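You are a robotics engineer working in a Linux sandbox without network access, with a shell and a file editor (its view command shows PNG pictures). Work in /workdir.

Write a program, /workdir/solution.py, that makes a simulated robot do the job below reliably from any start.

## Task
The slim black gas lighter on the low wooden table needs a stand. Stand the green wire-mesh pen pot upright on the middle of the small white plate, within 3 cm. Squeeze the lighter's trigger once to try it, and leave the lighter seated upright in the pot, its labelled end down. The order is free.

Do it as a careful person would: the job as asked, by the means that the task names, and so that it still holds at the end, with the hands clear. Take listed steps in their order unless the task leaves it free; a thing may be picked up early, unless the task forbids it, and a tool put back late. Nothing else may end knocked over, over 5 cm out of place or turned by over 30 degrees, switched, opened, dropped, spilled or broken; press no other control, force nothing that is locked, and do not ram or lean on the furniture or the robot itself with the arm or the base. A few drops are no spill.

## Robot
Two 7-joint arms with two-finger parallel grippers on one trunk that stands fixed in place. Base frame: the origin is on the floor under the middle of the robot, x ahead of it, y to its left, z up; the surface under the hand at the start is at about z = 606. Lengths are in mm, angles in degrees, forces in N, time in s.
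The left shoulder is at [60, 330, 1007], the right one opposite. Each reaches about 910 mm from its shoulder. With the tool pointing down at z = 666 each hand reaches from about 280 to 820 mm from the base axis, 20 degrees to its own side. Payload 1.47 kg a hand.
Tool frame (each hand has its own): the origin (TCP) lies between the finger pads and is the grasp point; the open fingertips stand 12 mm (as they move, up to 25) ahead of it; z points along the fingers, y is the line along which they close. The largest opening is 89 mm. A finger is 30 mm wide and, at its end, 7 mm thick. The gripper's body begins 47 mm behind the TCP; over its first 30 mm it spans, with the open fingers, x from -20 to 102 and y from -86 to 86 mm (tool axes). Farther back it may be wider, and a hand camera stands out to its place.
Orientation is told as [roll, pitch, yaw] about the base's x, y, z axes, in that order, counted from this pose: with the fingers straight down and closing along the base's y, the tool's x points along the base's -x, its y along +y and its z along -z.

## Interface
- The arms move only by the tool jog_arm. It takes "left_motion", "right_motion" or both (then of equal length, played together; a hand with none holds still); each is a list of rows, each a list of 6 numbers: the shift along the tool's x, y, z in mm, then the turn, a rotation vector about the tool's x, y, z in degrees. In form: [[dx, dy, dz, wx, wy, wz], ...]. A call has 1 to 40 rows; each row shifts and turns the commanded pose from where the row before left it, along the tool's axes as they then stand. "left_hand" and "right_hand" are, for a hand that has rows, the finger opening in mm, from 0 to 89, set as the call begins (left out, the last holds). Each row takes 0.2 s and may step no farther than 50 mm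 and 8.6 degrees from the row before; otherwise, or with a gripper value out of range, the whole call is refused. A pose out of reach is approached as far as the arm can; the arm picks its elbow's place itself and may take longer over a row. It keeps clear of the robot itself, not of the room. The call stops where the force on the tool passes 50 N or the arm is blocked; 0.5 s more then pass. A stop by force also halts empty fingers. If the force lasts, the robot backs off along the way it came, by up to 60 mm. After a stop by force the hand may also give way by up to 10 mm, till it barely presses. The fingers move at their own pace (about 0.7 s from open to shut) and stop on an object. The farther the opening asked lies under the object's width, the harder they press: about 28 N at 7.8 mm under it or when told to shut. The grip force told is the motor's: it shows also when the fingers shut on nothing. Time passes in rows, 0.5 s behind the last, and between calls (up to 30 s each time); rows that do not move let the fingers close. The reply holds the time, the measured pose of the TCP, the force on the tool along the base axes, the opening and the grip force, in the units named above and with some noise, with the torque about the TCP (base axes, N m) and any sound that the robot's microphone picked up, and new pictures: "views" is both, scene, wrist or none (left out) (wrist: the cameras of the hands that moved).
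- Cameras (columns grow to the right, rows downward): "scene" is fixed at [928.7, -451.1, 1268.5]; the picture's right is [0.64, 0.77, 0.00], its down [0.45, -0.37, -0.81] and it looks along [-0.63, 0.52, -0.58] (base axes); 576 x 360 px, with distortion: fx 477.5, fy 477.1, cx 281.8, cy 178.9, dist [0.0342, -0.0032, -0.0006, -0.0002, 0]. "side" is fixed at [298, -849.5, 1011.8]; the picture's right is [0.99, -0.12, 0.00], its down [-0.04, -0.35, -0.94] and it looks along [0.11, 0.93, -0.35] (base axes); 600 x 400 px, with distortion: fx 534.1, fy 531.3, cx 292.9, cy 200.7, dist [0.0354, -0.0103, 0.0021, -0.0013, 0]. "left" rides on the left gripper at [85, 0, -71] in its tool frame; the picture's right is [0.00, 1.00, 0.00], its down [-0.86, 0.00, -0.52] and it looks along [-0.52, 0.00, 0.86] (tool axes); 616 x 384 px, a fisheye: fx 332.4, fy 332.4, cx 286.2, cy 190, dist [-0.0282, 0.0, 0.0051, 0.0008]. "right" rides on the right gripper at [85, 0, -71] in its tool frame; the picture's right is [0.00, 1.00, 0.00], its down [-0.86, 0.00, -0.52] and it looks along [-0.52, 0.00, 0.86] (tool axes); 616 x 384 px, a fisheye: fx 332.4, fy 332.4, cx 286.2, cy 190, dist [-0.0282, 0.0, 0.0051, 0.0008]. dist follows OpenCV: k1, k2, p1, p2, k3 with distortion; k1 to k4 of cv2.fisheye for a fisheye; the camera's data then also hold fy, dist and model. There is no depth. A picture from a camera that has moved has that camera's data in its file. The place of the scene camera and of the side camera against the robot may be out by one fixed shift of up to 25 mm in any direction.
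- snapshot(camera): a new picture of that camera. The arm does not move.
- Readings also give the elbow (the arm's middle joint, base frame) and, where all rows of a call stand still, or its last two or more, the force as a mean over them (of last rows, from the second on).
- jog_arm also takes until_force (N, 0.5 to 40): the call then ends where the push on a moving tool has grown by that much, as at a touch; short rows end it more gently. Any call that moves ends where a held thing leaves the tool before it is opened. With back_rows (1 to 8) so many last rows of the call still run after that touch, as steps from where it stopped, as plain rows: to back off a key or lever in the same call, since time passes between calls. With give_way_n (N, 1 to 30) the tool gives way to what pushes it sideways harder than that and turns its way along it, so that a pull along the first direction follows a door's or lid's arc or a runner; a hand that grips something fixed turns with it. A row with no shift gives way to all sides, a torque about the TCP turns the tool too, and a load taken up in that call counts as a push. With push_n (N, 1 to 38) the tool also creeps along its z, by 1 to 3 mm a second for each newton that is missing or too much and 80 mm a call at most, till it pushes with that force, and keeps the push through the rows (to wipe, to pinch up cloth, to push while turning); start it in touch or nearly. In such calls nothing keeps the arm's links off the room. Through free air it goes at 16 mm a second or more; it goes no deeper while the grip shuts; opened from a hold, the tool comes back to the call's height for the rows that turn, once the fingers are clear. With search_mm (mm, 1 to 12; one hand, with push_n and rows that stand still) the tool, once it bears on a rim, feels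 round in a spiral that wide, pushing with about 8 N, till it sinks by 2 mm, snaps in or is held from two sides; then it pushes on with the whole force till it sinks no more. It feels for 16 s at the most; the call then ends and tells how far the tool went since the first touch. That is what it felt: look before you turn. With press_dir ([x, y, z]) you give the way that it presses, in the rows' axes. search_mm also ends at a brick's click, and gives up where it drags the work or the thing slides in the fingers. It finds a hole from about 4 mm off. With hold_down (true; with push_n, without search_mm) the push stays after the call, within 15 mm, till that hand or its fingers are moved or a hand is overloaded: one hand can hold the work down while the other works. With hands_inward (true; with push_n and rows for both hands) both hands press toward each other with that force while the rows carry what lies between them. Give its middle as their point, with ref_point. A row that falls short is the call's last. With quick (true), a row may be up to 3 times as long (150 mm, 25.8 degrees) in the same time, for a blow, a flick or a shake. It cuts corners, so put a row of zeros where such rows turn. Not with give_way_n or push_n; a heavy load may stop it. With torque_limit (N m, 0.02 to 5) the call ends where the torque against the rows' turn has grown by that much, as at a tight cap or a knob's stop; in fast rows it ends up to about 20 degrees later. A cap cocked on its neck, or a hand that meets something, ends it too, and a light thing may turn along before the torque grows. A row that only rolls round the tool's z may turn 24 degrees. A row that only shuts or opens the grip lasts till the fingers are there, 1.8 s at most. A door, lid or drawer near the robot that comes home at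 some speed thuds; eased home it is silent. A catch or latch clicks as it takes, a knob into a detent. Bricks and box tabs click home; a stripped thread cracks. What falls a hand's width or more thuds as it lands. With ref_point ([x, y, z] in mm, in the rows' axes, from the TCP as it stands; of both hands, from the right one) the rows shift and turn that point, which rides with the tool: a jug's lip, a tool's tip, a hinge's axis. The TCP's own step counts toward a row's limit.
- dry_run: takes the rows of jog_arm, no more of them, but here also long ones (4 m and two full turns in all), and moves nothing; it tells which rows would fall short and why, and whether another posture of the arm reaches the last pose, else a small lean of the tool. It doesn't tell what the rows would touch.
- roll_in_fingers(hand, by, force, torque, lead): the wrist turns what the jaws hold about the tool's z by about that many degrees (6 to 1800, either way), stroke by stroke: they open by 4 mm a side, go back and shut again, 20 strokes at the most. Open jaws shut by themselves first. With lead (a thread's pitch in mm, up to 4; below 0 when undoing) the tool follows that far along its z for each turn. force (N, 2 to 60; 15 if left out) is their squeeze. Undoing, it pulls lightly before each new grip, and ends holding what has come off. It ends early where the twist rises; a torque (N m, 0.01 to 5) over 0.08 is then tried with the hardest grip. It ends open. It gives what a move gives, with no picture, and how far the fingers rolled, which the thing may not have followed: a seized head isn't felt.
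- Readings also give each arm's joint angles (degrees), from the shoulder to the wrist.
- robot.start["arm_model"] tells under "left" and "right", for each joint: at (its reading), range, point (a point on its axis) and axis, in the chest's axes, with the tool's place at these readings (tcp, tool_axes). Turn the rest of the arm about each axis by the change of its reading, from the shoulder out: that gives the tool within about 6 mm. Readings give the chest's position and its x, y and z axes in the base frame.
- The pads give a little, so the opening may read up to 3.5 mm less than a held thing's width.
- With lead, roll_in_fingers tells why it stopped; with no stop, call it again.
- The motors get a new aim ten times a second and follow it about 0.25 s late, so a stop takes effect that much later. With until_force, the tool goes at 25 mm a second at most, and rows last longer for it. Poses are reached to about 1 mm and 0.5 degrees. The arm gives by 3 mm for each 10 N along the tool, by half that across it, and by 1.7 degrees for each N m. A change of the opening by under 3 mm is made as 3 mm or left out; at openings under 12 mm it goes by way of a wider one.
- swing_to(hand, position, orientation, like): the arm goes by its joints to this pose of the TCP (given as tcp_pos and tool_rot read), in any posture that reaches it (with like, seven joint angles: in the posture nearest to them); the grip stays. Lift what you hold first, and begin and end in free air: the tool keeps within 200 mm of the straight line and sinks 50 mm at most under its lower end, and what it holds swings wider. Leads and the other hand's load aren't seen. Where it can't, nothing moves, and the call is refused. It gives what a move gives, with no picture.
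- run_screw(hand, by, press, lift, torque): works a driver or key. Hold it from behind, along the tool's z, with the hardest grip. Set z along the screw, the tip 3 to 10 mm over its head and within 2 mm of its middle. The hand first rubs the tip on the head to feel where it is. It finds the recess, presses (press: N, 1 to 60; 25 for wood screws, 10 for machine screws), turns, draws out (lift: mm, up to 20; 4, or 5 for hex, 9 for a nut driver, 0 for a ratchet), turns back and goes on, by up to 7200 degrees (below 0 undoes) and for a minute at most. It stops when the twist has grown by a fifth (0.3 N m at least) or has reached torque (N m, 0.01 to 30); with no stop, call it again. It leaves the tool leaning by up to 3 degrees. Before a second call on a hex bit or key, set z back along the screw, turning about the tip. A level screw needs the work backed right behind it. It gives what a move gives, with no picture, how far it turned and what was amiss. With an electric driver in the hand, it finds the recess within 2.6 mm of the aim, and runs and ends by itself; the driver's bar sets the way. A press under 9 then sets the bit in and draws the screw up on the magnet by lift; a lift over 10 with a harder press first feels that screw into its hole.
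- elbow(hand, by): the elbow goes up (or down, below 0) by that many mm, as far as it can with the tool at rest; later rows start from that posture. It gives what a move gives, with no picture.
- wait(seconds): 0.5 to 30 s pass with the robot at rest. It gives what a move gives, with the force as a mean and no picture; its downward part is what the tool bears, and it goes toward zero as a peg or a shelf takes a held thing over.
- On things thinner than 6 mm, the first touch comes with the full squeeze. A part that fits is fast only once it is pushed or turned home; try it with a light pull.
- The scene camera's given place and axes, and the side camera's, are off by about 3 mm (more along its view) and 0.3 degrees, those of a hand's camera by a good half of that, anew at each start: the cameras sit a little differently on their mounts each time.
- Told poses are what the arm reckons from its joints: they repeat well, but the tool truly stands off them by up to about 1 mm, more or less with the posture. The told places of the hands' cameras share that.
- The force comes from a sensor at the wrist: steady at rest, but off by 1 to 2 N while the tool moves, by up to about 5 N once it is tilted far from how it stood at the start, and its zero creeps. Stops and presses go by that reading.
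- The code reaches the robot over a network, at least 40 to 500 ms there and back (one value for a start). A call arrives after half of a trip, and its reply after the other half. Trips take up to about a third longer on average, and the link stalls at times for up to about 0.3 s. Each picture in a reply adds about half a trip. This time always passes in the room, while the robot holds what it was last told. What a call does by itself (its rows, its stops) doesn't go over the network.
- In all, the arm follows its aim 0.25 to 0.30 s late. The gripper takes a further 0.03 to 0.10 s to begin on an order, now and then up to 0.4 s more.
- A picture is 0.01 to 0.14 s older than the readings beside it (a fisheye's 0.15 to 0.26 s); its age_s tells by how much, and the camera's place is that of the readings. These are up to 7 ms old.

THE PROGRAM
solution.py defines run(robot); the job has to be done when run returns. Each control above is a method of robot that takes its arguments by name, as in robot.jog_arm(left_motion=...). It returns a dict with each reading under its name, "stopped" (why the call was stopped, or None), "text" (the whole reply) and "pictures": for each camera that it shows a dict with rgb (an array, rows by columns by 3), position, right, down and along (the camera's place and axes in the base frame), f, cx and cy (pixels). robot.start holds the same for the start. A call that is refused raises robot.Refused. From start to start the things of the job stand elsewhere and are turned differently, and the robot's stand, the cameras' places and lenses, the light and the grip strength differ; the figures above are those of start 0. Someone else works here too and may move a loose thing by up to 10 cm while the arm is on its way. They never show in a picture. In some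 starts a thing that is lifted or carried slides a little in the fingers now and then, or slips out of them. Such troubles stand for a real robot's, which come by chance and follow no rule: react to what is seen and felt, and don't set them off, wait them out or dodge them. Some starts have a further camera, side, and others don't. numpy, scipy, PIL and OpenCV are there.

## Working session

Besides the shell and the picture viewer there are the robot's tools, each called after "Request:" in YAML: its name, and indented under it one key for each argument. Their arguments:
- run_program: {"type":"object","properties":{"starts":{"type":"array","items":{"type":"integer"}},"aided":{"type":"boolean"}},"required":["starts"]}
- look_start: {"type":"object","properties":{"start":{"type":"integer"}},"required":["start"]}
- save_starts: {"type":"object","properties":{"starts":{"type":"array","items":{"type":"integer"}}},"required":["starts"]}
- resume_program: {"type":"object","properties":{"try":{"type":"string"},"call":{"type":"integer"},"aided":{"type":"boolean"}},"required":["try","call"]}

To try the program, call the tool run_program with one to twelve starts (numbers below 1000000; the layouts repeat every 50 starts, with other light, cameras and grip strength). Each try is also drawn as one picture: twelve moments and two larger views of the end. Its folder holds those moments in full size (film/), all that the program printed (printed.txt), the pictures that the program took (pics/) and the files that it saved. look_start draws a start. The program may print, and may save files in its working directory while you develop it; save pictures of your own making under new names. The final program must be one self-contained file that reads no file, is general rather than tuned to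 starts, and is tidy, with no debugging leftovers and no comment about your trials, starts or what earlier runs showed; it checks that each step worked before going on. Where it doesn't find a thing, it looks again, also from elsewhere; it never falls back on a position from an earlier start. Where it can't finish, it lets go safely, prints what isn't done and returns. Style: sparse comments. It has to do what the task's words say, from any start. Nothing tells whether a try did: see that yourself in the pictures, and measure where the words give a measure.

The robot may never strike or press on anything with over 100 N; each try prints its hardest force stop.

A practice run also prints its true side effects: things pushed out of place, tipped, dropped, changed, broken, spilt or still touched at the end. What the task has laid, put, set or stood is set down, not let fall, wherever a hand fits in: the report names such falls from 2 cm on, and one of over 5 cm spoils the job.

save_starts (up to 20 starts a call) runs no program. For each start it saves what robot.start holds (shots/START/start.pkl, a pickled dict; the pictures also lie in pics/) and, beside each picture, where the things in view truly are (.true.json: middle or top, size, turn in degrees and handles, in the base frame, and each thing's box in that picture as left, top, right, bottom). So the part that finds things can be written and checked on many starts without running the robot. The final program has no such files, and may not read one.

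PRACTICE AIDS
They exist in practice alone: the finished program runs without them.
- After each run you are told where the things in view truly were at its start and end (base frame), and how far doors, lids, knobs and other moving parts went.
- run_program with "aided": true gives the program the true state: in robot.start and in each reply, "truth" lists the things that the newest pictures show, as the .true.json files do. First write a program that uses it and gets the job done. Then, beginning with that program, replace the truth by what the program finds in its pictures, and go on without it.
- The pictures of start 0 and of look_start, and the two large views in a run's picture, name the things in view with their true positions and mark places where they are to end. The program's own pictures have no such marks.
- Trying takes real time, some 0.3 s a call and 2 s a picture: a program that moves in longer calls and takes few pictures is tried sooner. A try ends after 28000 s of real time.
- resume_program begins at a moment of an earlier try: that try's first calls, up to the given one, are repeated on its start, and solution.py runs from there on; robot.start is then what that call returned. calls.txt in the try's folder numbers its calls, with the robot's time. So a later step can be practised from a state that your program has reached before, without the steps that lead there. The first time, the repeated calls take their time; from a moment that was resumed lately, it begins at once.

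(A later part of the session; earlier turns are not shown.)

```bash
cd /workdir; mkdir -p dev; cat > dev/summ.py <<'E'
import pickle,json,glob,os,numpy as np
for s in sorted(int(x) for x in os.listdir('shots')):
    d=pickle.load(open(f'shots/{s}/start.pkl','rb'))
    T={}
    for f in glob.glob(f'shots/{s}/pics/*.true.json'):
        for t in json.load(open(f))['things']:
            if 'centre' in t: T[t['name']]=t
    print(s,list(d['pictures']),'L',d['left_tcp_pos'],d['left_tool_rot'],'R',d['right_tcp_pos'],d['right_tool_rot'],d['chest position'], d['pictures']['scene']['position'])
    for n in ['pen pot','small plate','gas lighter']:
        t=T.get(n)
        print('    ',n,t and (t['centre'],t['size'],t['yaw'],t['tilt'],t['foot_top_z']))
    t=T.get('gas lighter trigger'); print('     trig',t and (t['centre'],t['handles'],t['axis'],t['shut_open']))
    print('     others',[(n,t['centre']) for n,t in T.items() if 'size' in t and n not in ['pen pot','small plate','gas lighter']])
E
python3 dev/summ.py
```

```text
0 ['scene', 'right', 'left', 'side'] L [552.9, 216.0, 860.0] [0.0, 0.0, 0.0] R [538.5, -192.2, 872.9] [-0.1, 0.0, -0.2] [0.1, 0.0, 1007.0] [ 928.7 -451.1 1268.5]
     pen pot ([318.0, -282.0, 655.0], [80.0, 80.0, 98.0], -13.0, 0, [606.0, 704.0])
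     small plate ([459.0, 26.0, 616.0], [120.0, 114.0, 20.0], 55.0, 0, [606.0, 626.0])
     gas lighter ([638.0, 227.0, 714.0], [36.0, 54.0, 215.0], -44.0, 0, [606.0, 821.0])
     trig ([620.0, 208.0, 731.0], [[615.0, 204.0, 731.0]], [0.7, 0.71, 0.0], [0.0, 2.0])
     others [('paper rice sack', [818.0, 225.0, 815.0]), ('brown rice bag', [715.0, 438.0, 719.0]), ('rice cooker', [815.0, -240.0, 693.0]), ('rice storage bin', [808.0, 438.0, 798.0]), ('water pitcher', [477.0, -500.0, 719.0])]
1 ['scene', 'right', 'left', 'side'] L [495.4, 115.0, 930.2] [0.0, 0.0, 0.0] R [543.6, -365.2, 915.3] [0.0, 0.0, -0.1] [0.1, 0.2, 1007.1] [-469.1 -805.8 1814.1]
     pen pot ([526.0, -364.0, 655.0], [80.0, 80.0, 98.0], -100.0, 0, [606.0, 704.0])
     small plate ([475.0, -53.0, 616.0], [120.0, 114.0, 20.0], 91.0, 0, [606.0, 626.0])
     gas lighter ([614.0, 154.0, 714.0], [36.0, 54.0, 215.0], -142.0, 0, [606.0, 821.0])
     trig ([598.0, 175.0, 731.0], [[594.0, 180.0, 731.0]], [0.62, -0.79, 0.0], [0.0, 2.0])
     others [('water pitcher', [477.0, -500.0, 719.0]), ('rice cooker', [815.0, -240.0, 693.0]), ('paper rice sack', [818.0, 225.0, 815.0]), ('kettle lid', [850.0, 15.0, 797.0])]
2 ['scene', 'right', 'left', 'side'] L [549.4, 192.2, 934.5] [-0.1, -0.1, 0.0] R [507.3, -190.6, 902.1] [0.0, 0.0, 0.0] [-0.1, 0.0, 1006.9] [ 635.7 -404.1 1408.2]
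     pen pot ([494.0, -235.0, 655.0], [80.0, 80.0, 98.0], 68.0, 0, [606.0, 704.0])
     small plate ([520.0, 14.0, 616.0], [120.0, 114.0, 20.0], -67.0, 0, [606.0, 626.0])
     gas lighter ([581.0, 242.0, 714.0], [36.0, 54.0, 215.0], -57.0, 0, [606.0, 821.0])
     trig ([559.0, 228.0, 731.0], [[554.0, 225.0, 731.0]], [0.84, 0.54, 0.0], [0.0, 2.0])
     others [('paper rice sack', [818.0, 225.0, 815.0]), ('large measuring beaker', [672.0, 440.0, 1108.0]), ('rice cooker', [815.0, -240.0, 693.0]), ('rice bin lid', [808.0, 438.0, 999.0]), ('water pitcher', [477.0, -500.0, 719.0]), ('brown rice bag', [715.0, 438.0, 719.0])]
3 ['scene', 'right', 'left', 'side'] L [558.2, 241.8, 914.8] [0.0, 0.1, 0.1] R [576.2, -282.9, 927.0] [0.0, -0.1, -0.1] [0.0, 0.0, 1006.8] [ 784.6 -518.6 1324. ]
     pen pot ([509.0, -170.0, 655.0], [80.0, 80.0, 98.0], 12.0, 0, [606.0, 704.0])
     small plate ([346.0, -210.0, 616.0], [120.0, 114.0, 20.0], 139.0, 0, [606.0, 626.0])
     gas lighter ([664.0, 277.0, 714.0], [36.0, 54.0, 215.0], -1.0, 0, [606.0, 821.0])
     trig ([663.0, 252.0, 731.0], [[663.0, 245.0, 731.0]], [0.02, 1.0, 0.0], [0.0, 2.0])
     others [('large measuring beaker', [672.0, 440.0, 1108.0]), ('paper rice sack', [818.0, 225.0, 815.0]), ('brown rice bag', [715.0, 438.0, 719.0]), ('water pitcher', [477.0, -500.0, 719.0]), ('rice cooker', [815.0, -240.0, 693.0]), ('rice bin lid', [808.0, 438.0, 999.0])]
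4 ['scene', 'right', 'left', 'side'] L [593.9, 168.2, 910.3] [0.0, 0.0, 0.0] R [320.9, -633.5, 937.1] [0.0, 0.0, 0.0] [0.1, -0.1, 1007.0] [ 536.9 -827.7 1425.1]
     pen pot ([557.0, -241.0, 655.0], [80.0, 80.0, 98.0], -66.0, 0, [606.0, 704.0])
     small plate ([419.0, -92.0, 616.0], [120.0, 114.0, 20.0], 86.0, 0, [606.0, 626.0])
     gas lighter ([511.0, 146.0, 714.0], [36.0, 54.0, 215.0], 48.0, 0, [606.0, 821.0])
     trig ([530.0, 128.0, 731.0], [[535.0, 124.0, 731.0]], [-0.74, 0.67, 0.0], [0.0, 2.0])
     others [('paper rice sack', [818.0, 225.0, 815.0]), ('water pitcher', [477.0, -500.0, 719.0]), ('kettle lid', [850.0, 15.0, 797.0]), ('large measuring beaker', [672.0, 440.0, 1108.0]), ('brown rice bag', [715.0, 438.0, 719.0]), ('rice bin lid', [808.0, 438.0, 999.0]), ('rice storage bin', [808.0, 438.0, 798.0]), ('steel kettle', [869.0, 10.0, 723.0])]
5 ['scene', 'right', 'left', 'side'] L [515.6, 165.1, 945.4] [0.0, 0.0, 0.0] R [580.1, -255.6, 937.6] [0.0, 0.0, 0.0] [0.1, -0.1, 1007.1] [ 988.9  -17.5 1429.2]
     pen pot ([402.0, -334.0, 655.0], [80.0, 80.0, 98.0], 156.0, 0, [606.0, 704.0])
     small plate ([476.0, -145.0, 616.0], [120.0, 114.0, 20.0], -176.0, 0, [606.0, 626.0])
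     gas lighter ([611.0, 329.0, 714.0], [36.0, 54.0, 215.0], -33.0, 0, [606.0, 821.0])
     trig ([597.0, 307.0, 731.0], [[593.0, 302.0, 731.0]], [0.55, 0.83, 0.0], [0.0, 2.0])
     others [('water pitcher', [527.0, -500.0, 719.0]), ('rice cooker', [865.0, -240.0, 693.0]), ('large measuring beaker', [722.0, 440.0, 1108.0]), ('paper rice sack', [868.0, 225.0, 815.0]), ('brown rice bag', [765.0, 438.0, 719.0])]
6 ['scene', 'right', 'left', 'side'] L [493.3, 77.0, 870.3] [0.0, 0.0, 0.0] R [374.5, -271.3, 847.0] [0.0, 0.1, -0.1] [0.0, -0.1, 1007.0] [  -8.4 -653.7 1178.4]
     pen pot ([450.0, -354.0, 655.0], [80.0, 80.0, 98.0], 97.0, 0, [606.0, 704.0])
     small plate ([427.0, -113.0, 616.0], [120.0, 114.0, 20.0], 151.0, 0, [606.0, 626.0])
     gas lighter ([593.0, 184.0, 714.0], [36.0, 54.0, 215.0], 10.0, 0, [606.0, 821.0])
     trig ([597.0, 159.0, 731.0], [[598.0, 152.0, 731.0]], [-0.17, 0.98, 0.0], [0.0, 2.0])
     others [('water pitcher', [477.0, -500.0, 719.0]), ('kettle lid', [850.0, 15.0, 797.0]), ('paper rice sack', [818.0, 225.0, 815.0]), ('steel kettle', [869.0, 10.0, 723.0]), ('rice cooker', [815.0, -240.0, 693.0])]
7 ['scene', 'right', 'left', 'side'] L [472.5, 291.6, 954.2] [0.0, 0.0, 0.0] R [621.3, -152.3, 931.4] [0.0, 0.0, 0.0] [-0.0, 0.1, 1006.9] [ 987.9 -116.2 1298.5]
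     pen pot ([361.0, -26.0, 655.0], [80.0, 80.0, 98.0], 17.0, 0, [606.0, 704.0])
     small plate ([586.0, 81.0, 616.0], [120.0, 114.0, 20.0], 30.0, 0, [606.0, 626.0])
     gas lighter ([656.0, 292.0, 714.0], [36.0, 54.0, 215.0], 95.0, 0, [606.0, 821.0])
     trig ([681.0, 294.0, 731.0], [[688.0, 295.0, 731.0]], [-1.0, -0.09, 0.0], [0.0, 2.0])
     others [('rice cooker', [865.0, -190.0, 693.0]), ('large measuring beaker', [722.0, 490.0, 1108.0]), ('kettle lid', [900.0, 65.0, 797.0]), ('water pitcher', [527.0, -450.0, 719.0]), ('brown rice bag', [765.0, 488.0, 719.0])]
8 ['scene', 'right', 'left', 'side'] L [545.4, 138.6, 874.6] [0.0, 0.0, 0.1] R [548.5, -298.0, 903.6] [0.0, 0.0, 0.2] [-0.0, -0.0, 1007.0] [ 755.7 -246.7 1402.1]
     pen pot ([495.0, -275.0, 655.0], [80.0, 80.0, 98.0], 151.0, 0, [606.0, 704.0])
     small plate ([347.0, 46.0, 616.0], [120.0, 114.0, 20.0], 81.0, 0, [606.0, 626.0])
     gas lighter ([419.0, 188.0, 714.0], [36.0, 54.0, 215.0], 1.0, 0, [606.0, 821.0])
     trig ([419.0, 163.0, 731.0], [[419.0, 156.0, 731.0]], [-0.01, 1.0, 0.0], [0.0, 2.0])
     others [('kettle lid', [800.0, 65.0, 797.0]), ('water pitcher', [427.0, -450.0, 719.0]), ('paper rice sack', [768.0, 275.0, 815.0]), ('rice cooker', [765.0, -190.0, 693.0]), ('steel kettle', [819.0, 60.0, 723.0])]
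9 ['scene', 'right', 'left', 'side'] L [518.4, 112.0, 885.2] [-0.1, 0.2, 0.0] R [525.1, -304.1, 934.8] [0.0, -0.1, 0.0] [-0.0, -0.0, 1007.0] [ 227.4 -730.1 1227.8]
     pen pot ([306.0, -187.0, 655.0], [80.0, 80.0, 98.0], 13.0, 0, [606.0, 704.0])
     small plate ([524.0, -82.0, 616.0], [120.0, 114.0, 20.0], -154.0, 0, [606.0, 626.0])
     gas lighter ([585.0, 82.0, 714.0], [36.0, 54.0, 215.0], -162.0, 0, [606.0, 821.0])
     trig ([577.0, 106.0, 731.0], [[575.0, 113.0, 731.0]], [0.31, -0.95, 0.0], [0.0, 2.0])
     others [('water pitcher', [477.0, -500.0, 719.0]), ('paper rice sack', [818.0, 225.0, 815.0]), ('kettle lid', [850.0, 15.0, 797.0]), ('rice cooker', [815.0, -240.0, 693.0]), ('steel kettle', [869.0, 10.0, 723.0])]
10 ['scene', 'right', 'left', 'side'] L [595.0, 237.7, 892.0] [0.0, 0.0, 0.0] R [354.7, -166.1, 846.4] [0.0, 0.0, 0.0] [0.1, -0.3, 1006.8] [ 386.9 -554.7 1497.6]
     pen pot ([355.0, -376.0, 655.0], [80.0, 80.0, 98.0], 176.0, 0, [606.0, 704.0])
     small plate ([489.0, 86.0, 616.0], [120.0, 114.0, 20.0], 166.0, 0, [606.0, 626.0])
     gas lighter ([561.0, 325.0, 714.0], [36.0, 54.0, 215.0], -115.0, 0, [606.0, 821.0])
     trig ([538.0, 336.0, 731.0], [[532.0, 338.0, 731.0]], [0.91, -0.42, 0.0], [0.0, 2.0])
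     others [('brown rice bag', [902.0, 388.0, 739.0]), ('paper rice sack', [818.0, 175.0, 815.0]), ('large measuring beaker', [672.0, 390.0, 1108.0]), ('rice bin lid', [808.0, 388.0, 999.0]), ('rice storage bin', [808.0, 388.0, 798.0]), ('barley pouch', [886.0, 388.0, 1049.0]), ('kettle lid', [850.0, -35.0, 797.0])]
11 ['scene', 'right', 'left', 'side'] L [331.2, 210.0, 903.7] [0.1, -0.2, 0.1] R [551.7, -161.8, 859.9] [0.0, -0.1, 0.1] [0.1, -0.0, 1006.9] [ 919.9  -88.3 1338.1]
     pen pot ([447.0, -157.0, 655.0], [80.0, 80.0, 98.0], 172.0, 0, [606.0, 704.0])
     small plate ([568.0, 115.0, 616.0], [120.0, 114.0, 20.0], -84.0, 0, [606.0, 626.0])
     gas lighter ([493.0, 262.0, 714.0], [36.0, 54.0, 215.0], -6.0, 0, [606.0, 821.0])
     trig ([491.0, 237.0, 731.0], [[490.0, 230.0, 731.0]], [0.1, 0.99, 0.0], [0.0, 2.0])
     others [('rice cooker', [815.0, -240.0, 693.0]), ('kettle lid', [850.0, 15.0, 797.0]), ('water pitcher', [477.0, -500.0, 719.0]), ('steel kettle', [869.0, 10.0, 723.0])]
12 ['scene', 'right', 'left', 'side'] L [528.7, 76.3, 928.5] [0.0, -0.1, -0.1] R [514.6, -325.6, 899.5] [-0.1, 0.1, 0.0] [0.2, 0.1, 1007.3] [ 931.3 -522.6 1211.5]
     pen pot ([473.0, -232.0, 655.0], [80.0, 80.0, 98.0], 128.0, 0, [606.0, 704.0])
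     small plate ([449.0, 31.0, 616.0], [120.0, 114.0, 20.0], -156.0, 0, [606.0, 626.0])
     gas lighter ([684.0, -33.0, 714.0], [36.0, 54.0, 215.0], 150.0, 0, [606.0, 821.0])
     trig ([697.0, -11.0, 731.0], [[700.0, -5.0, 731.0]], [-0.5, -0.86, 0.0], [0.0, 2.0])
     others [('water pitcher', [477.0, -500.0, 719.0]), ('kettle lid', [850.0, 15.0, 797.0]), ('rice cooker', [815.0, -240.0, 693.0]), ('paper rice sack', [818.0, 225.0, 815.0]), ('steel kettle', [869.0, 10.0, 723.0])]
13 ['scene', 'right', 'left', 'side'] L [554.6, 321.1, 858.0] [0.0, 0.0, 0.0] R [563.1, -134.7, 848.4] [0.0, 0.0, 0.0] [0.1, 0.1, 1007.0] [ 857.4 -600.4 1612.5]
     pen pot ([318.0, -189.0, 655.0], [80.0, 80.0, 98.0], 119.0, 0, [606.0, 704.0])
     small plate ([541.0, -9.0, 616.0], [120.0, 114.0, 20.0], -161.0, 0, [606.0, 626.0])
     gas lighter ([508.0, 315.0, 714.0], [36.0, 54.0, 215.0], 53.0, 0, [606.0, 821.0])
     trig ([529.0, 299.0, 731.0], [[534.0, 295.0, 731.0]], [-0.79, 0.61, 0.0], [0.0, 2.0])
     others [('brown rice bag', [715.0, 438.0, 719.0]), ('rice storage bin', [808.0, 438.0, 798.0]), ('rice cooker', [815.0, -240.0, 693.0]), ('paper rice sack', [818.0, 225.0, 815.0]), ('large measuring beaker', [672.0, 440.0, 1108.0]), ('rice bin lid', [808.0, 438.0, 999.0])]
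14 ['scene', 'right', 'left', 'side'] L [488.6, 335.0, 948.8] [0.0, 0.0, 0.0] R [610.0, -214.2, 926.9] [0.0, 0.0, 0.0] [0.0, 0.2, 1006.9] [ 938.1 -368.  1260.4]
     pen pot ([477.0, -182.0, 655.0], [80.0, 80.0, 98.0], 14.0, 0, [606.0, 704.0])
     small plate ([522.0, 184.0, 616.0], [120.0, 114.0, 20.0], -117.0, 0, [606.0, 626.0])
     gas lighter ([664.0, 245.0, 714.0], [36.0, 54.0, 215.0], -120.0, 0, [606.0, 821.0])
     trig ([642.0, 258.0, 731.0], [[636.0, 261.0, 731.0]], [0.87, -0.5, 0.0], [0.0, 2.0])
     others [('large measuring beaker', [672.0, 440.0, 1108.0]), ('rice cooker', [815.0, -240.0, 693.0]), ('rice bin lid', [808.0, 438.0, 999.0]), ('brown rice bag', [715.0, 438.0, 719.0]), ('kettle lid', [850.0, 15.0, 797.0])]
15 ['scene', 'right', 'left', 'side'] L [536.0, 175.0, 933.1] [0.1, 0.1, 0.0] R [484.4, -338.4, 948.6] [0.0, 0.0, -0.1] [-0.0, 0.1, 1006.9] [ 231.4 -671.8 1324.4]
     pen pot ([296.0, -224.0, 655.0], [80.0, 80.0, 98.0], -101.0, 0, [606.0, 704.0])
     small plate ([378.0, -66.0, 616.0], [120.0, 114.0, 20.0], 40.0, 0, [606.0, 626.0])
     gas lighter ([622.0, 116.0, 714.0], [36.0, 54.0, 215.0], 21.0, 0, [606.0, 821.0])
     trig ([631.0, 92.0, 731.0], [[634.0, 86.0, 731.0]], [-0.35, 0.94, 0.0], [0.0, 2.0])
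     others [('water pitcher', [477.0, -500.0, 719.0]), ('paper rice sack', [818.0, 225.0, 815.0]), ('large measuring beaker', [672.0, 440.0, 1108.0]), ('kettle lid', [850.0, 15.0, 797.0]), ('rice bin lid', [808.0, 438.0, 999.0]), ('brown rice bag', [715.0, 438.0, 719.0])]
16 ['scene', 'right', 'left', 'side'] L [596.5, 235.2, 861.0] [0.0, -0.1, -0.1] R [554.7, -316.5, 939.5] [0.3, -0.1, -0.5] [0.0, -0.1, 1006.9] [ 190.4 -729.8 1164.6]
     pen pot ([527.0, -226.0, 655.0], [80.0, 80.0, 98.0], -164.0, 0, [606.0, 704.0])
     small plate ([353.0, 166.0, 616.0], [120.0, 114.0, 20.0], 173.0, 0, [606.0, 626.0])
     gas lighter ([567.0, 13.0, 714.0], [36.0, 54.0, 215.0], 16.0, 0, [606.0, 821.0])
     trig ([575.0, -12.0, 731.0], [[576.0, -18.0, 731.0]], [-0.28, 0.96, 0.0], [0.0, 2.0])
     others [('paper rice sack', [818.0, 225.0, 815.0]), ('brown rice bag', [715.0, 438.0, 719.0]), ('rice storage bin', [808.0, 438.0, 798.0]), ('water pitcher', [477.0, -500.0, 719.0]), ('rice bin lid', [808.0, 438.0, 999.0]), ('kettle lid', [850.0, 15.0, 797.0])]
17 ['scene', 'right', 'left', 'side'] L [503.0, 232.0, 954.6] [0.0, 0.0, 0.1] R [609.7, -157.8, 869.7] [0.1, -0.1, 0.0] [-0.0, 0.1, 1007.1] [ 937.7 -129.7 1223.8]
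     pen pot ([471.0, -158.0, 655.0], [80.0, 80.0, 98.0], -137.0, 0, [606.0, 704.0])
     small plate ([353.0, 120.0, 616.0], [120.0, 114.0, 20.0], -5.0, 0, [606.0, 626.0])
     gas lighter ([464.0, 181.0, 714.0], [36.0, 54.0, 215.0], -161.0, 0, [606.0, 821.0])
     trig ([456.0, 205.0, 731.0], [[453.0, 211.0, 731.0]], [0.32, -0.95, 0.0], [0.0, 2.0])
     others [('rice cooker', [815.0, -240.0, 693.0]), ('kettle lid', [850.0, 15.0, 797.0]), ('large measuring beaker', [672.0, 440.0, 1108.0]), ('steel kettle', [869.0, 10.0, 723.0]), ('rice bin lid', [808.0, 438.0, 999.0]), ('paper rice sack', [818.0, 225.0, 815.0])]
18 ['scene', 'right', 'left', 'side'] L [336.6, 199.9, 906.7] [0.0, 0.0, 0.1] R [494.8, -152.5, 933.7] [0.0, 0.0, 0.0] [-0.1, -0.1, 1007.1] [ 401.7 -458.9 1384. ]
     pen pot ([472.0, -115.0, 655.0], [80.0, 80.0, 98.0], 126.0, 0, [606.0, 704.0])
     small plate ([446.0, 77.0, 616.0], [120.0, 114.0, 20.0], 118.0, 0, [606.0, 626.0])
     gas lighter ([733.0, 155.0, 714.0], [36.0, 54.0, 215.0], -155.0, 0, [606.0, 821.0])
     trig ([722.0, 178.0, 731.0], [[720.0, 184.0, 731.0]], [0.42, -0.91, 0.0], [0.0, 2.0])
     others [('water pitcher', [527.0, -450.0, 719.0]), ('rice cooker', [865.0, -190.0, 693.0])]
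19 ['scene', 'right', 'left', 'side'] L [520.7, 261.7, 932.0] [0.0, 0.0, 0.0] R [519.9, -750.1, 907.2] [0.0, 0.0, 0.0] [0.2, -0.1, 1007.0] [  41.7 -929.9 1298.2]
     pen pot ([572.0, -280.0, 655.0], [80.0, 80.0, 98.0], 14.0, 0, [606.0, 704.0])
     small plate ([556.0, 92.0, 616.0], [120.0, 114.0, 20.0], -47.0, 0, [606.0, 626.0])
     gas lighter ([643.0, 249.0, 714.0], [36.0, 54.0, 215.0], -85.0, 0, [606.0, 821.0])
     trig ([618.0, 247.0, 731.0], [[611.0, 247.0, 731.0]], [1.0, 0.08, 0.0], [0.0, 2.0])
     others [('microwave plug', [760.0, -737.0, 740.0]), ('soy sauce bottle', [628.0, -816.0, 642.0]), ('water pitcher', [527.0, -500.0, 719.0]), ('large measuring beaker', [722.0, 440.0, 1108.0]), ('cooking oil bottle', [617.0, -922.0, 656.0]), ('brown rice bag', [765.0, 438.0, 719.0]), ('cooking sake bottle', [732.0, -880.0, 648.0]), ('rice bin lid', [858.0, 438.0, 999.0])]
20 ['scene', 'right', 'left', 'side'] L [530.3, 168.1, 943.3] [0.0, 0.0, 0.0] R [601.7, -206.9, 891.8] [0.0, 0.0, 0.0] [0.2, -0.0, 1007.1] [ 677.3 -567.6 1176.3]
     pen pot ([328.0, -110.0, 655.0], [80.0, 80.0, 98.0], 143.0, 0, [606.0, 704.0])
     small plate ([440.0, 139.0, 616.0], [120.0, 114.0, 20.0], -54.0, 0, [606.0, 626.0])
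     gas lighter ([638.0, 7.0, 714.0], [36.0, 54.0, 215.0], 56.0, 0, [606.0, 821.0])
     trig ([660.0, -7.0, 731.0], [[665.0, -11.0, 731.0]], [-0.83, 0.55, 0.0], [0.0, 2.0])
     others [('rice cooker', [815.0, -290.0, 693.0]), ('large measuring beaker', [672.0, 390.0, 1108.0]), ('kettle lid', [850.0, -35.0, 797.0]), ('paper rice sack', [818.0, 175.0, 815.0]), ('rice bin lid', [808.0, 388.0, 999.0]), ('brown rice bag', [715.0, 388.0, 719.0])]
21 ['scene', 'right', 'left', 'side'] L [566.3, -0.9, 870.7] [0.0, 0.0, 0.0] R [366.7, -282.1, 904.5] [0.0, 0.0, 0.0] [-0.0, -0.0, 1007.0] [ 898.5 -536.3 1163. ]
     pen pot ([436.0, -364.0, 655.0], [80.0, 80.0, 98.0], 156.0, 0, [606.0, 704.0])
     small plate ([347.0, -108.0, 616.0], [120.0, 114.0, 20.0], -73.0, 0, [606.0, 626.0])
     gas lighter ([583.0, -2.0, 714.0], [36.0, 54.0, 215.0], -37.0, 0, [606.0, 821.0])
     trig ([567.0, -23.0, 731.0], [[563.0, -28.0, 731.0]], [0.6, 0.8, 0.0], [0.0, 2.0])
     others [('kettle lid', [850.0, 15.0, 797.0]), ('water pitcher', [477.0, -500.0, 719.0]), ('steel kettle', [869.0, 10.0, 723.0]), ('paper rice sack', [818.0, 225.0, 815.0]), ('rice cooker', [815.0, -240.0, 693.0])]
22 ['scene', 'right', 'left', 'side'] L [623.1, 169.6, 865.6] [0.0, 0.0, 0.0] R [494.4, -271.7, 953.1] [0.0, -0.1, 0.0] [0.2, -0.1, 1007.0] [ 586.4 -541.1 1374.2]
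     pen pot ([390.0, -302.0, 655.0], [80.0, 80.0, 98.0], 57.0, 0, [606.0, 704.0])
     small plate ([438.0, 183.0, 616.0], [120.0, 114.0, 20.0], 81.0, 0, [606.0, 626.0])
     gas lighter ([582.0, -12.0, 714.0], [36.0, 54.0, 215.0], -76.0, 0, [606.0, 821.0])
     trig ([557.0, -19.0, 731.0], [[551.0, -20.0, 731.0]], [0.97, 0.25, 0.0], [0.0, 2.0])
     others [('paper rice sack', [818.0, 225.0, 815.0]), ('kettle lid', [850.0, 15.0, 797.0]), ('brown rice bag', [715.0, 438.0, 719.0]), ('steel kettle', [869.0, 10.0, 723.0]), ('water pitcher', [477.0, -500.0, 719.0]), ('rice storage bin', [808.0, 438.0, 798.0])]
23 ['scene', 'right', 'left', 'side'] L [330.4, 210.3, 945.0] [0.0, 0.0, 0.0] R [600.6, -174.6, 875.3] [-0.1, 0.1, 0.0] [-0.1, 0.1, 1007.0] [ 879.7 -185.8 1310.1]
     pen pot ([262.0, 16.0, 655.0], [80.0, 80.0, 98.0], -124.0, 0, [606.0, 704.0])
     small plate ([324.0, 235.0, 616.0], [120.0, 114.0, 20.0], -145.0, 0, [606.0, 626.0])
     gas lighter ([607.0, 64.0, 714.0], [36.0, 54.0, 215.0], 32.0, 0, [606.0, 821.0])
     trig ([620.0, 42.0, 731.0], [[624.0, 36.0, 731.0]], [-0.53, 0.85, 0.0], [0.0, 2.0])
     others [('rice cooker', [765.0, -190.0, 693.0]), ('kettle lid', [800.0, 65.0, 797.0]), ('steel kettle', [819.0, 60.0, 723.0]), ('water pitcher', [427.0, -450.0, 719.0]), ('large measuring beaker', [622.0, 490.0, 1108.0])]
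24 ['scene', 'right', 'left', 'side'] L [541.3, 120.2, 909.3] [0.0, 0.0, -0.1] R [355.9, -163.3, 912.8] [0.1, 0.1, -0.1] [0.1, 0.2, 1007.1] [ 933.6 -528.4 1300. ]
     pen pot ([494.0, -393.0, 655.0], [80.0, 80.0, 98.0], 1.0, 0, [606.0, 704.0])
     small plate ([519.0, 150.0, 616.0], [120.0, 114.0, 20.0], 113.0, 0, [606.0, 626.0])
     gas lighter ([644.0, 156.0, 714.0], [36.0, 54.0, 215.0], -64.0, 0, [606.0, 821.0])
     trig ([621.0, 145.0, 731.0], [[615.0, 142.0, 731.0]], [0.9, 0.44, 0.0], [0.0, 2.0])
     others [('paper rice sack', [818.0, 225.0, 815.0]), ('kettle lid', [850.0, 15.0, 797.0]), ('steel kettle', [869.0, 10.0, 723.0]), ('large measuring beaker', [672.0, 440.0, 1108.0]), ('water pitcher', [477.0, -500.0, 719.0]), ('brown rice bag', [715.0, 438.0, 719.0]), ('rice bin lid', [808.0, 438.0, 999.0])]
25 ['scene', 'right', 'left', 'side'] L [483.9, 143.2, 940.0] [0.0, 0.0, 0.0] R [345.3, -185.9, 870.4] [0.0, 0.0, 0.0] [-0.1, -0.0, 1007.1] [ 535.4 -556.8 1446.7]
     pen pot ([350.0, -362.0, 655.0], [80.0, 80.0, 98.0], -53.0, 0, [606.0, 704.0])
     small plate ([585.0, -14.0, 616.0], [120.0, 114.0, 20.0], 47.0, 0, [606.0, 626.0])
     gas lighter ([580.0, 203.0, 714.0], [36.0, 54.0, 215.0], 122.0, 0, [606.0, 821.0])
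     trig ([602.0, 216.0, 731.0], [[608.0, 220.0, 731.0]], [-0.85, -0.52, 0.0], [0.0, 2.0])
     others [('water pitcher', [477.0, -500.0, 719.0]), ('large measuring beaker', [672.0, 440.0, 1108.0]), ('paper rice sack', [818.0, 225.0, 815.0]), ('kettle lid', [850.0, 15.0, 797.0]), ('brown rice bag', [715.0, 438.0, 719.0]), ('rice bin lid', [808.0, 438.0, 999.0])]
26 ['scene', 'right', 'left', 'side'] L [516.1, 239.9, 953.8] [0.0, 0.0, 0.0] R [365.7, -138.8, 886.1] [0.0, 0.0, 0.1] [-0.1, -0.0, 1007.1] [ 425.3 -655.9 1651.9]
     pen pot ([315.0, -90.0, 655.0], [80.0, 80.0, 98.0], 160.0, 0, [606.0, 704.0])
     small plate ([561.0, -64.0, 616.0], [120.0, 114.0, 20.0], 136.0, 0, [606.0, 626.0])
     gas lighter ([475.0, 169.0, 714.0], [36.0, 54.0, 215.0], 118.0, 0, [606.0, 821.0])
     trig ([498.0, 181.0, 731.0], [[503.0, 184.0, 731.0]], [-0.88, -0.47, 0.0], [0.0, 2.0])
     others [('large measuring beaker', [672.0, 390.0, 1108.0]), ('rice bin lid', [808.0, 388.0, 999.0]), ('brown rice bag', [715.0, 388.0, 719.0]), ('paper rice sack', [818.0, 175.0, 815.0]), ('rice storage bin', [808.0, 388.0, 798.0]), ('barley pouch', [886.0, 388.0, 1049.0])]
27 ['scene', 'right', 'left', 'side'] L [558.6, 242.3, 872.6] [0.0, 0.0, -0.1] R [595.9, -215.0, 923.9] [0.0, 0.1, 0.0] [-0.2, -0.1, 1006.8] [ 909.6 -413.  1249.5]
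     pen pot ([472.0, -162.0, 655.0], [80.0, 80.0, 98.0], 31.0, 0, [606.0, 704.0])
     small plate ([581.0, 81.0, 616.0], [120.0, 114.0, 20.0], 44.0, 0, [606.0, 626.0])
     gas lighter ([680.0, 282.0, 714.0], [36.0, 54.0, 215.0], 0.0, 0, [606.0, 821.0])
     trig ([680.0, 257.0, 731.0], [[680.0, 250.0, 731.0]], [0.0, 1.0, 0.0], [0.0, 2.0])
     others [('paper rice sack', [818.0, 225.0, 815.0]), ('brown rice bag', [715.0, 438.0, 719.0]), ('rice cooker', [815.0, -240.0, 693.0]), ('rice storage bin', [808.0, 438.0, 798.0]), ('large measuring beaker', [672.0, 440.0, 1108.0])]
28 ['scene', 'right', 'left', 'side'] L [601.6, 282.1, 862.1] [0.0, -0.1, 0.1] R [647.4, -160.4, 864.3] [-0.3, -0.2, 0.3] [0.1, 0.1, 1007.2] [ 743.4 -443.8 1324.8]
     pen pot ([323.0, -164.0, 655.0], [80.0, 80.0, 98.0], 161.0, 0, [606.0, 704.0])
     small plate ([275.0, -4.0, 616.0], [120.0, 114.0, 20.0], -66.0, 0, [606.0, 626.0])
     gas lighter ([619.0, 258.0, 714.0], [36.0, 54.0, 215.0], -141.0, 0, [606.0, 821.0])
     trig ([602.0, 278.0, 731.0], [[598.0, 283.0, 731.0]], [0.62, -0.78, 0.0], [0.0, 2.0])
     others [('paper rice sack', [768.0, 275.0, 815.0]), ('rice cooker', [765.0, -190.0, 693.0]), ('brown rice bag', [665.0, 488.0, 719.0]), ('rice storage bin', [758.0, 488.0, 798.0]), ('kettle lid', [800.0, 65.0, 797.0]), ('rice bin lid', [758.0, 488.0, 999.0])]
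29 ['scene', 'right', 'left', 'side'] L [559.3, 130.2, 867.8] [0.0, 0.0, 0.0] R [339.5, -194.9, 938.3] [0.0, 0.0, 0.0] [-0.0, 0.1, 1007.0] [ 683.1 -446.9 1390. ]
     pen pot ([362.0, -323.0, 655.0], [80.0, 80.0, 98.0], 117.0, 0, [606.0, 704.0])
     small plate ([347.0, 197.0, 616.0], [120.0, 114.0, 20.0], 65.0, 0, [606.0, 626.0])
     gas lighter ([531.0, 100.0, 714.0], [36.0, 54.0, 215.0], 73.0, 0, [606.0, 821.0])
     trig ([555.0, 92.0, 731.0], [[562.0, 90.0, 731.0]], [-0.96, 0.3, 0.0], [0.0, 2.0])
     others [('paper rice sack', [818.0, 225.0, 815.0]), ('kettle lid', [850.0, 15.0, 797.0]), ('steel kettle', [869.0, 10.0, 723.0]), ('brown rice bag', [715.0, 438.0, 719.0]), ('water pitcher', [477.0, -500.0, 719.0]), ('rice storage bin', [808.0, 438.0, 798.0]), ('large measuring beaker', [672.0, 440.0, 1108.0])]
```

```bash
cd /workdir; cat > dev/mont.py <<'E'
import cv2,numpy as np,sys
def mont(ims,cols,scale=1.0):
    h=max(i.shape[0] for i in ims); w=max(i.shape[1] for i in ims)
    rows=(len(ims)+cols-1)//cols
    M=np.zeros((rows*h,cols*w,3),np.uint8)
    for k,i in enumerate(ims):
        M[(k//cols)*h:(k//cols)*h+i.shape[0],(k%cols)*w:(k%cols)*w+i.shape[1]]=i
    return cv2.resize(M,None,fx=scale,fy=scale,interpolation=cv2.INTER_AREA if scale<1 else cv2.INTER_CUBIC)
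E
mkdir -p v; python3 - <<'E'
import sys; sys.path.insert(0,'dev')
from mont import *
for n,ss in enumerate([[0,1,2],[3,4,5],[6,7,8]]):
    ims=[cv2.imread(f'shots/{s}/pics/000_{c}.png') for s in ss for c in ['scene','side','left']]
    cv2.imwrite(f'v/m{n}.png',mont(ims,3))
E
```

```text
(no output)
```

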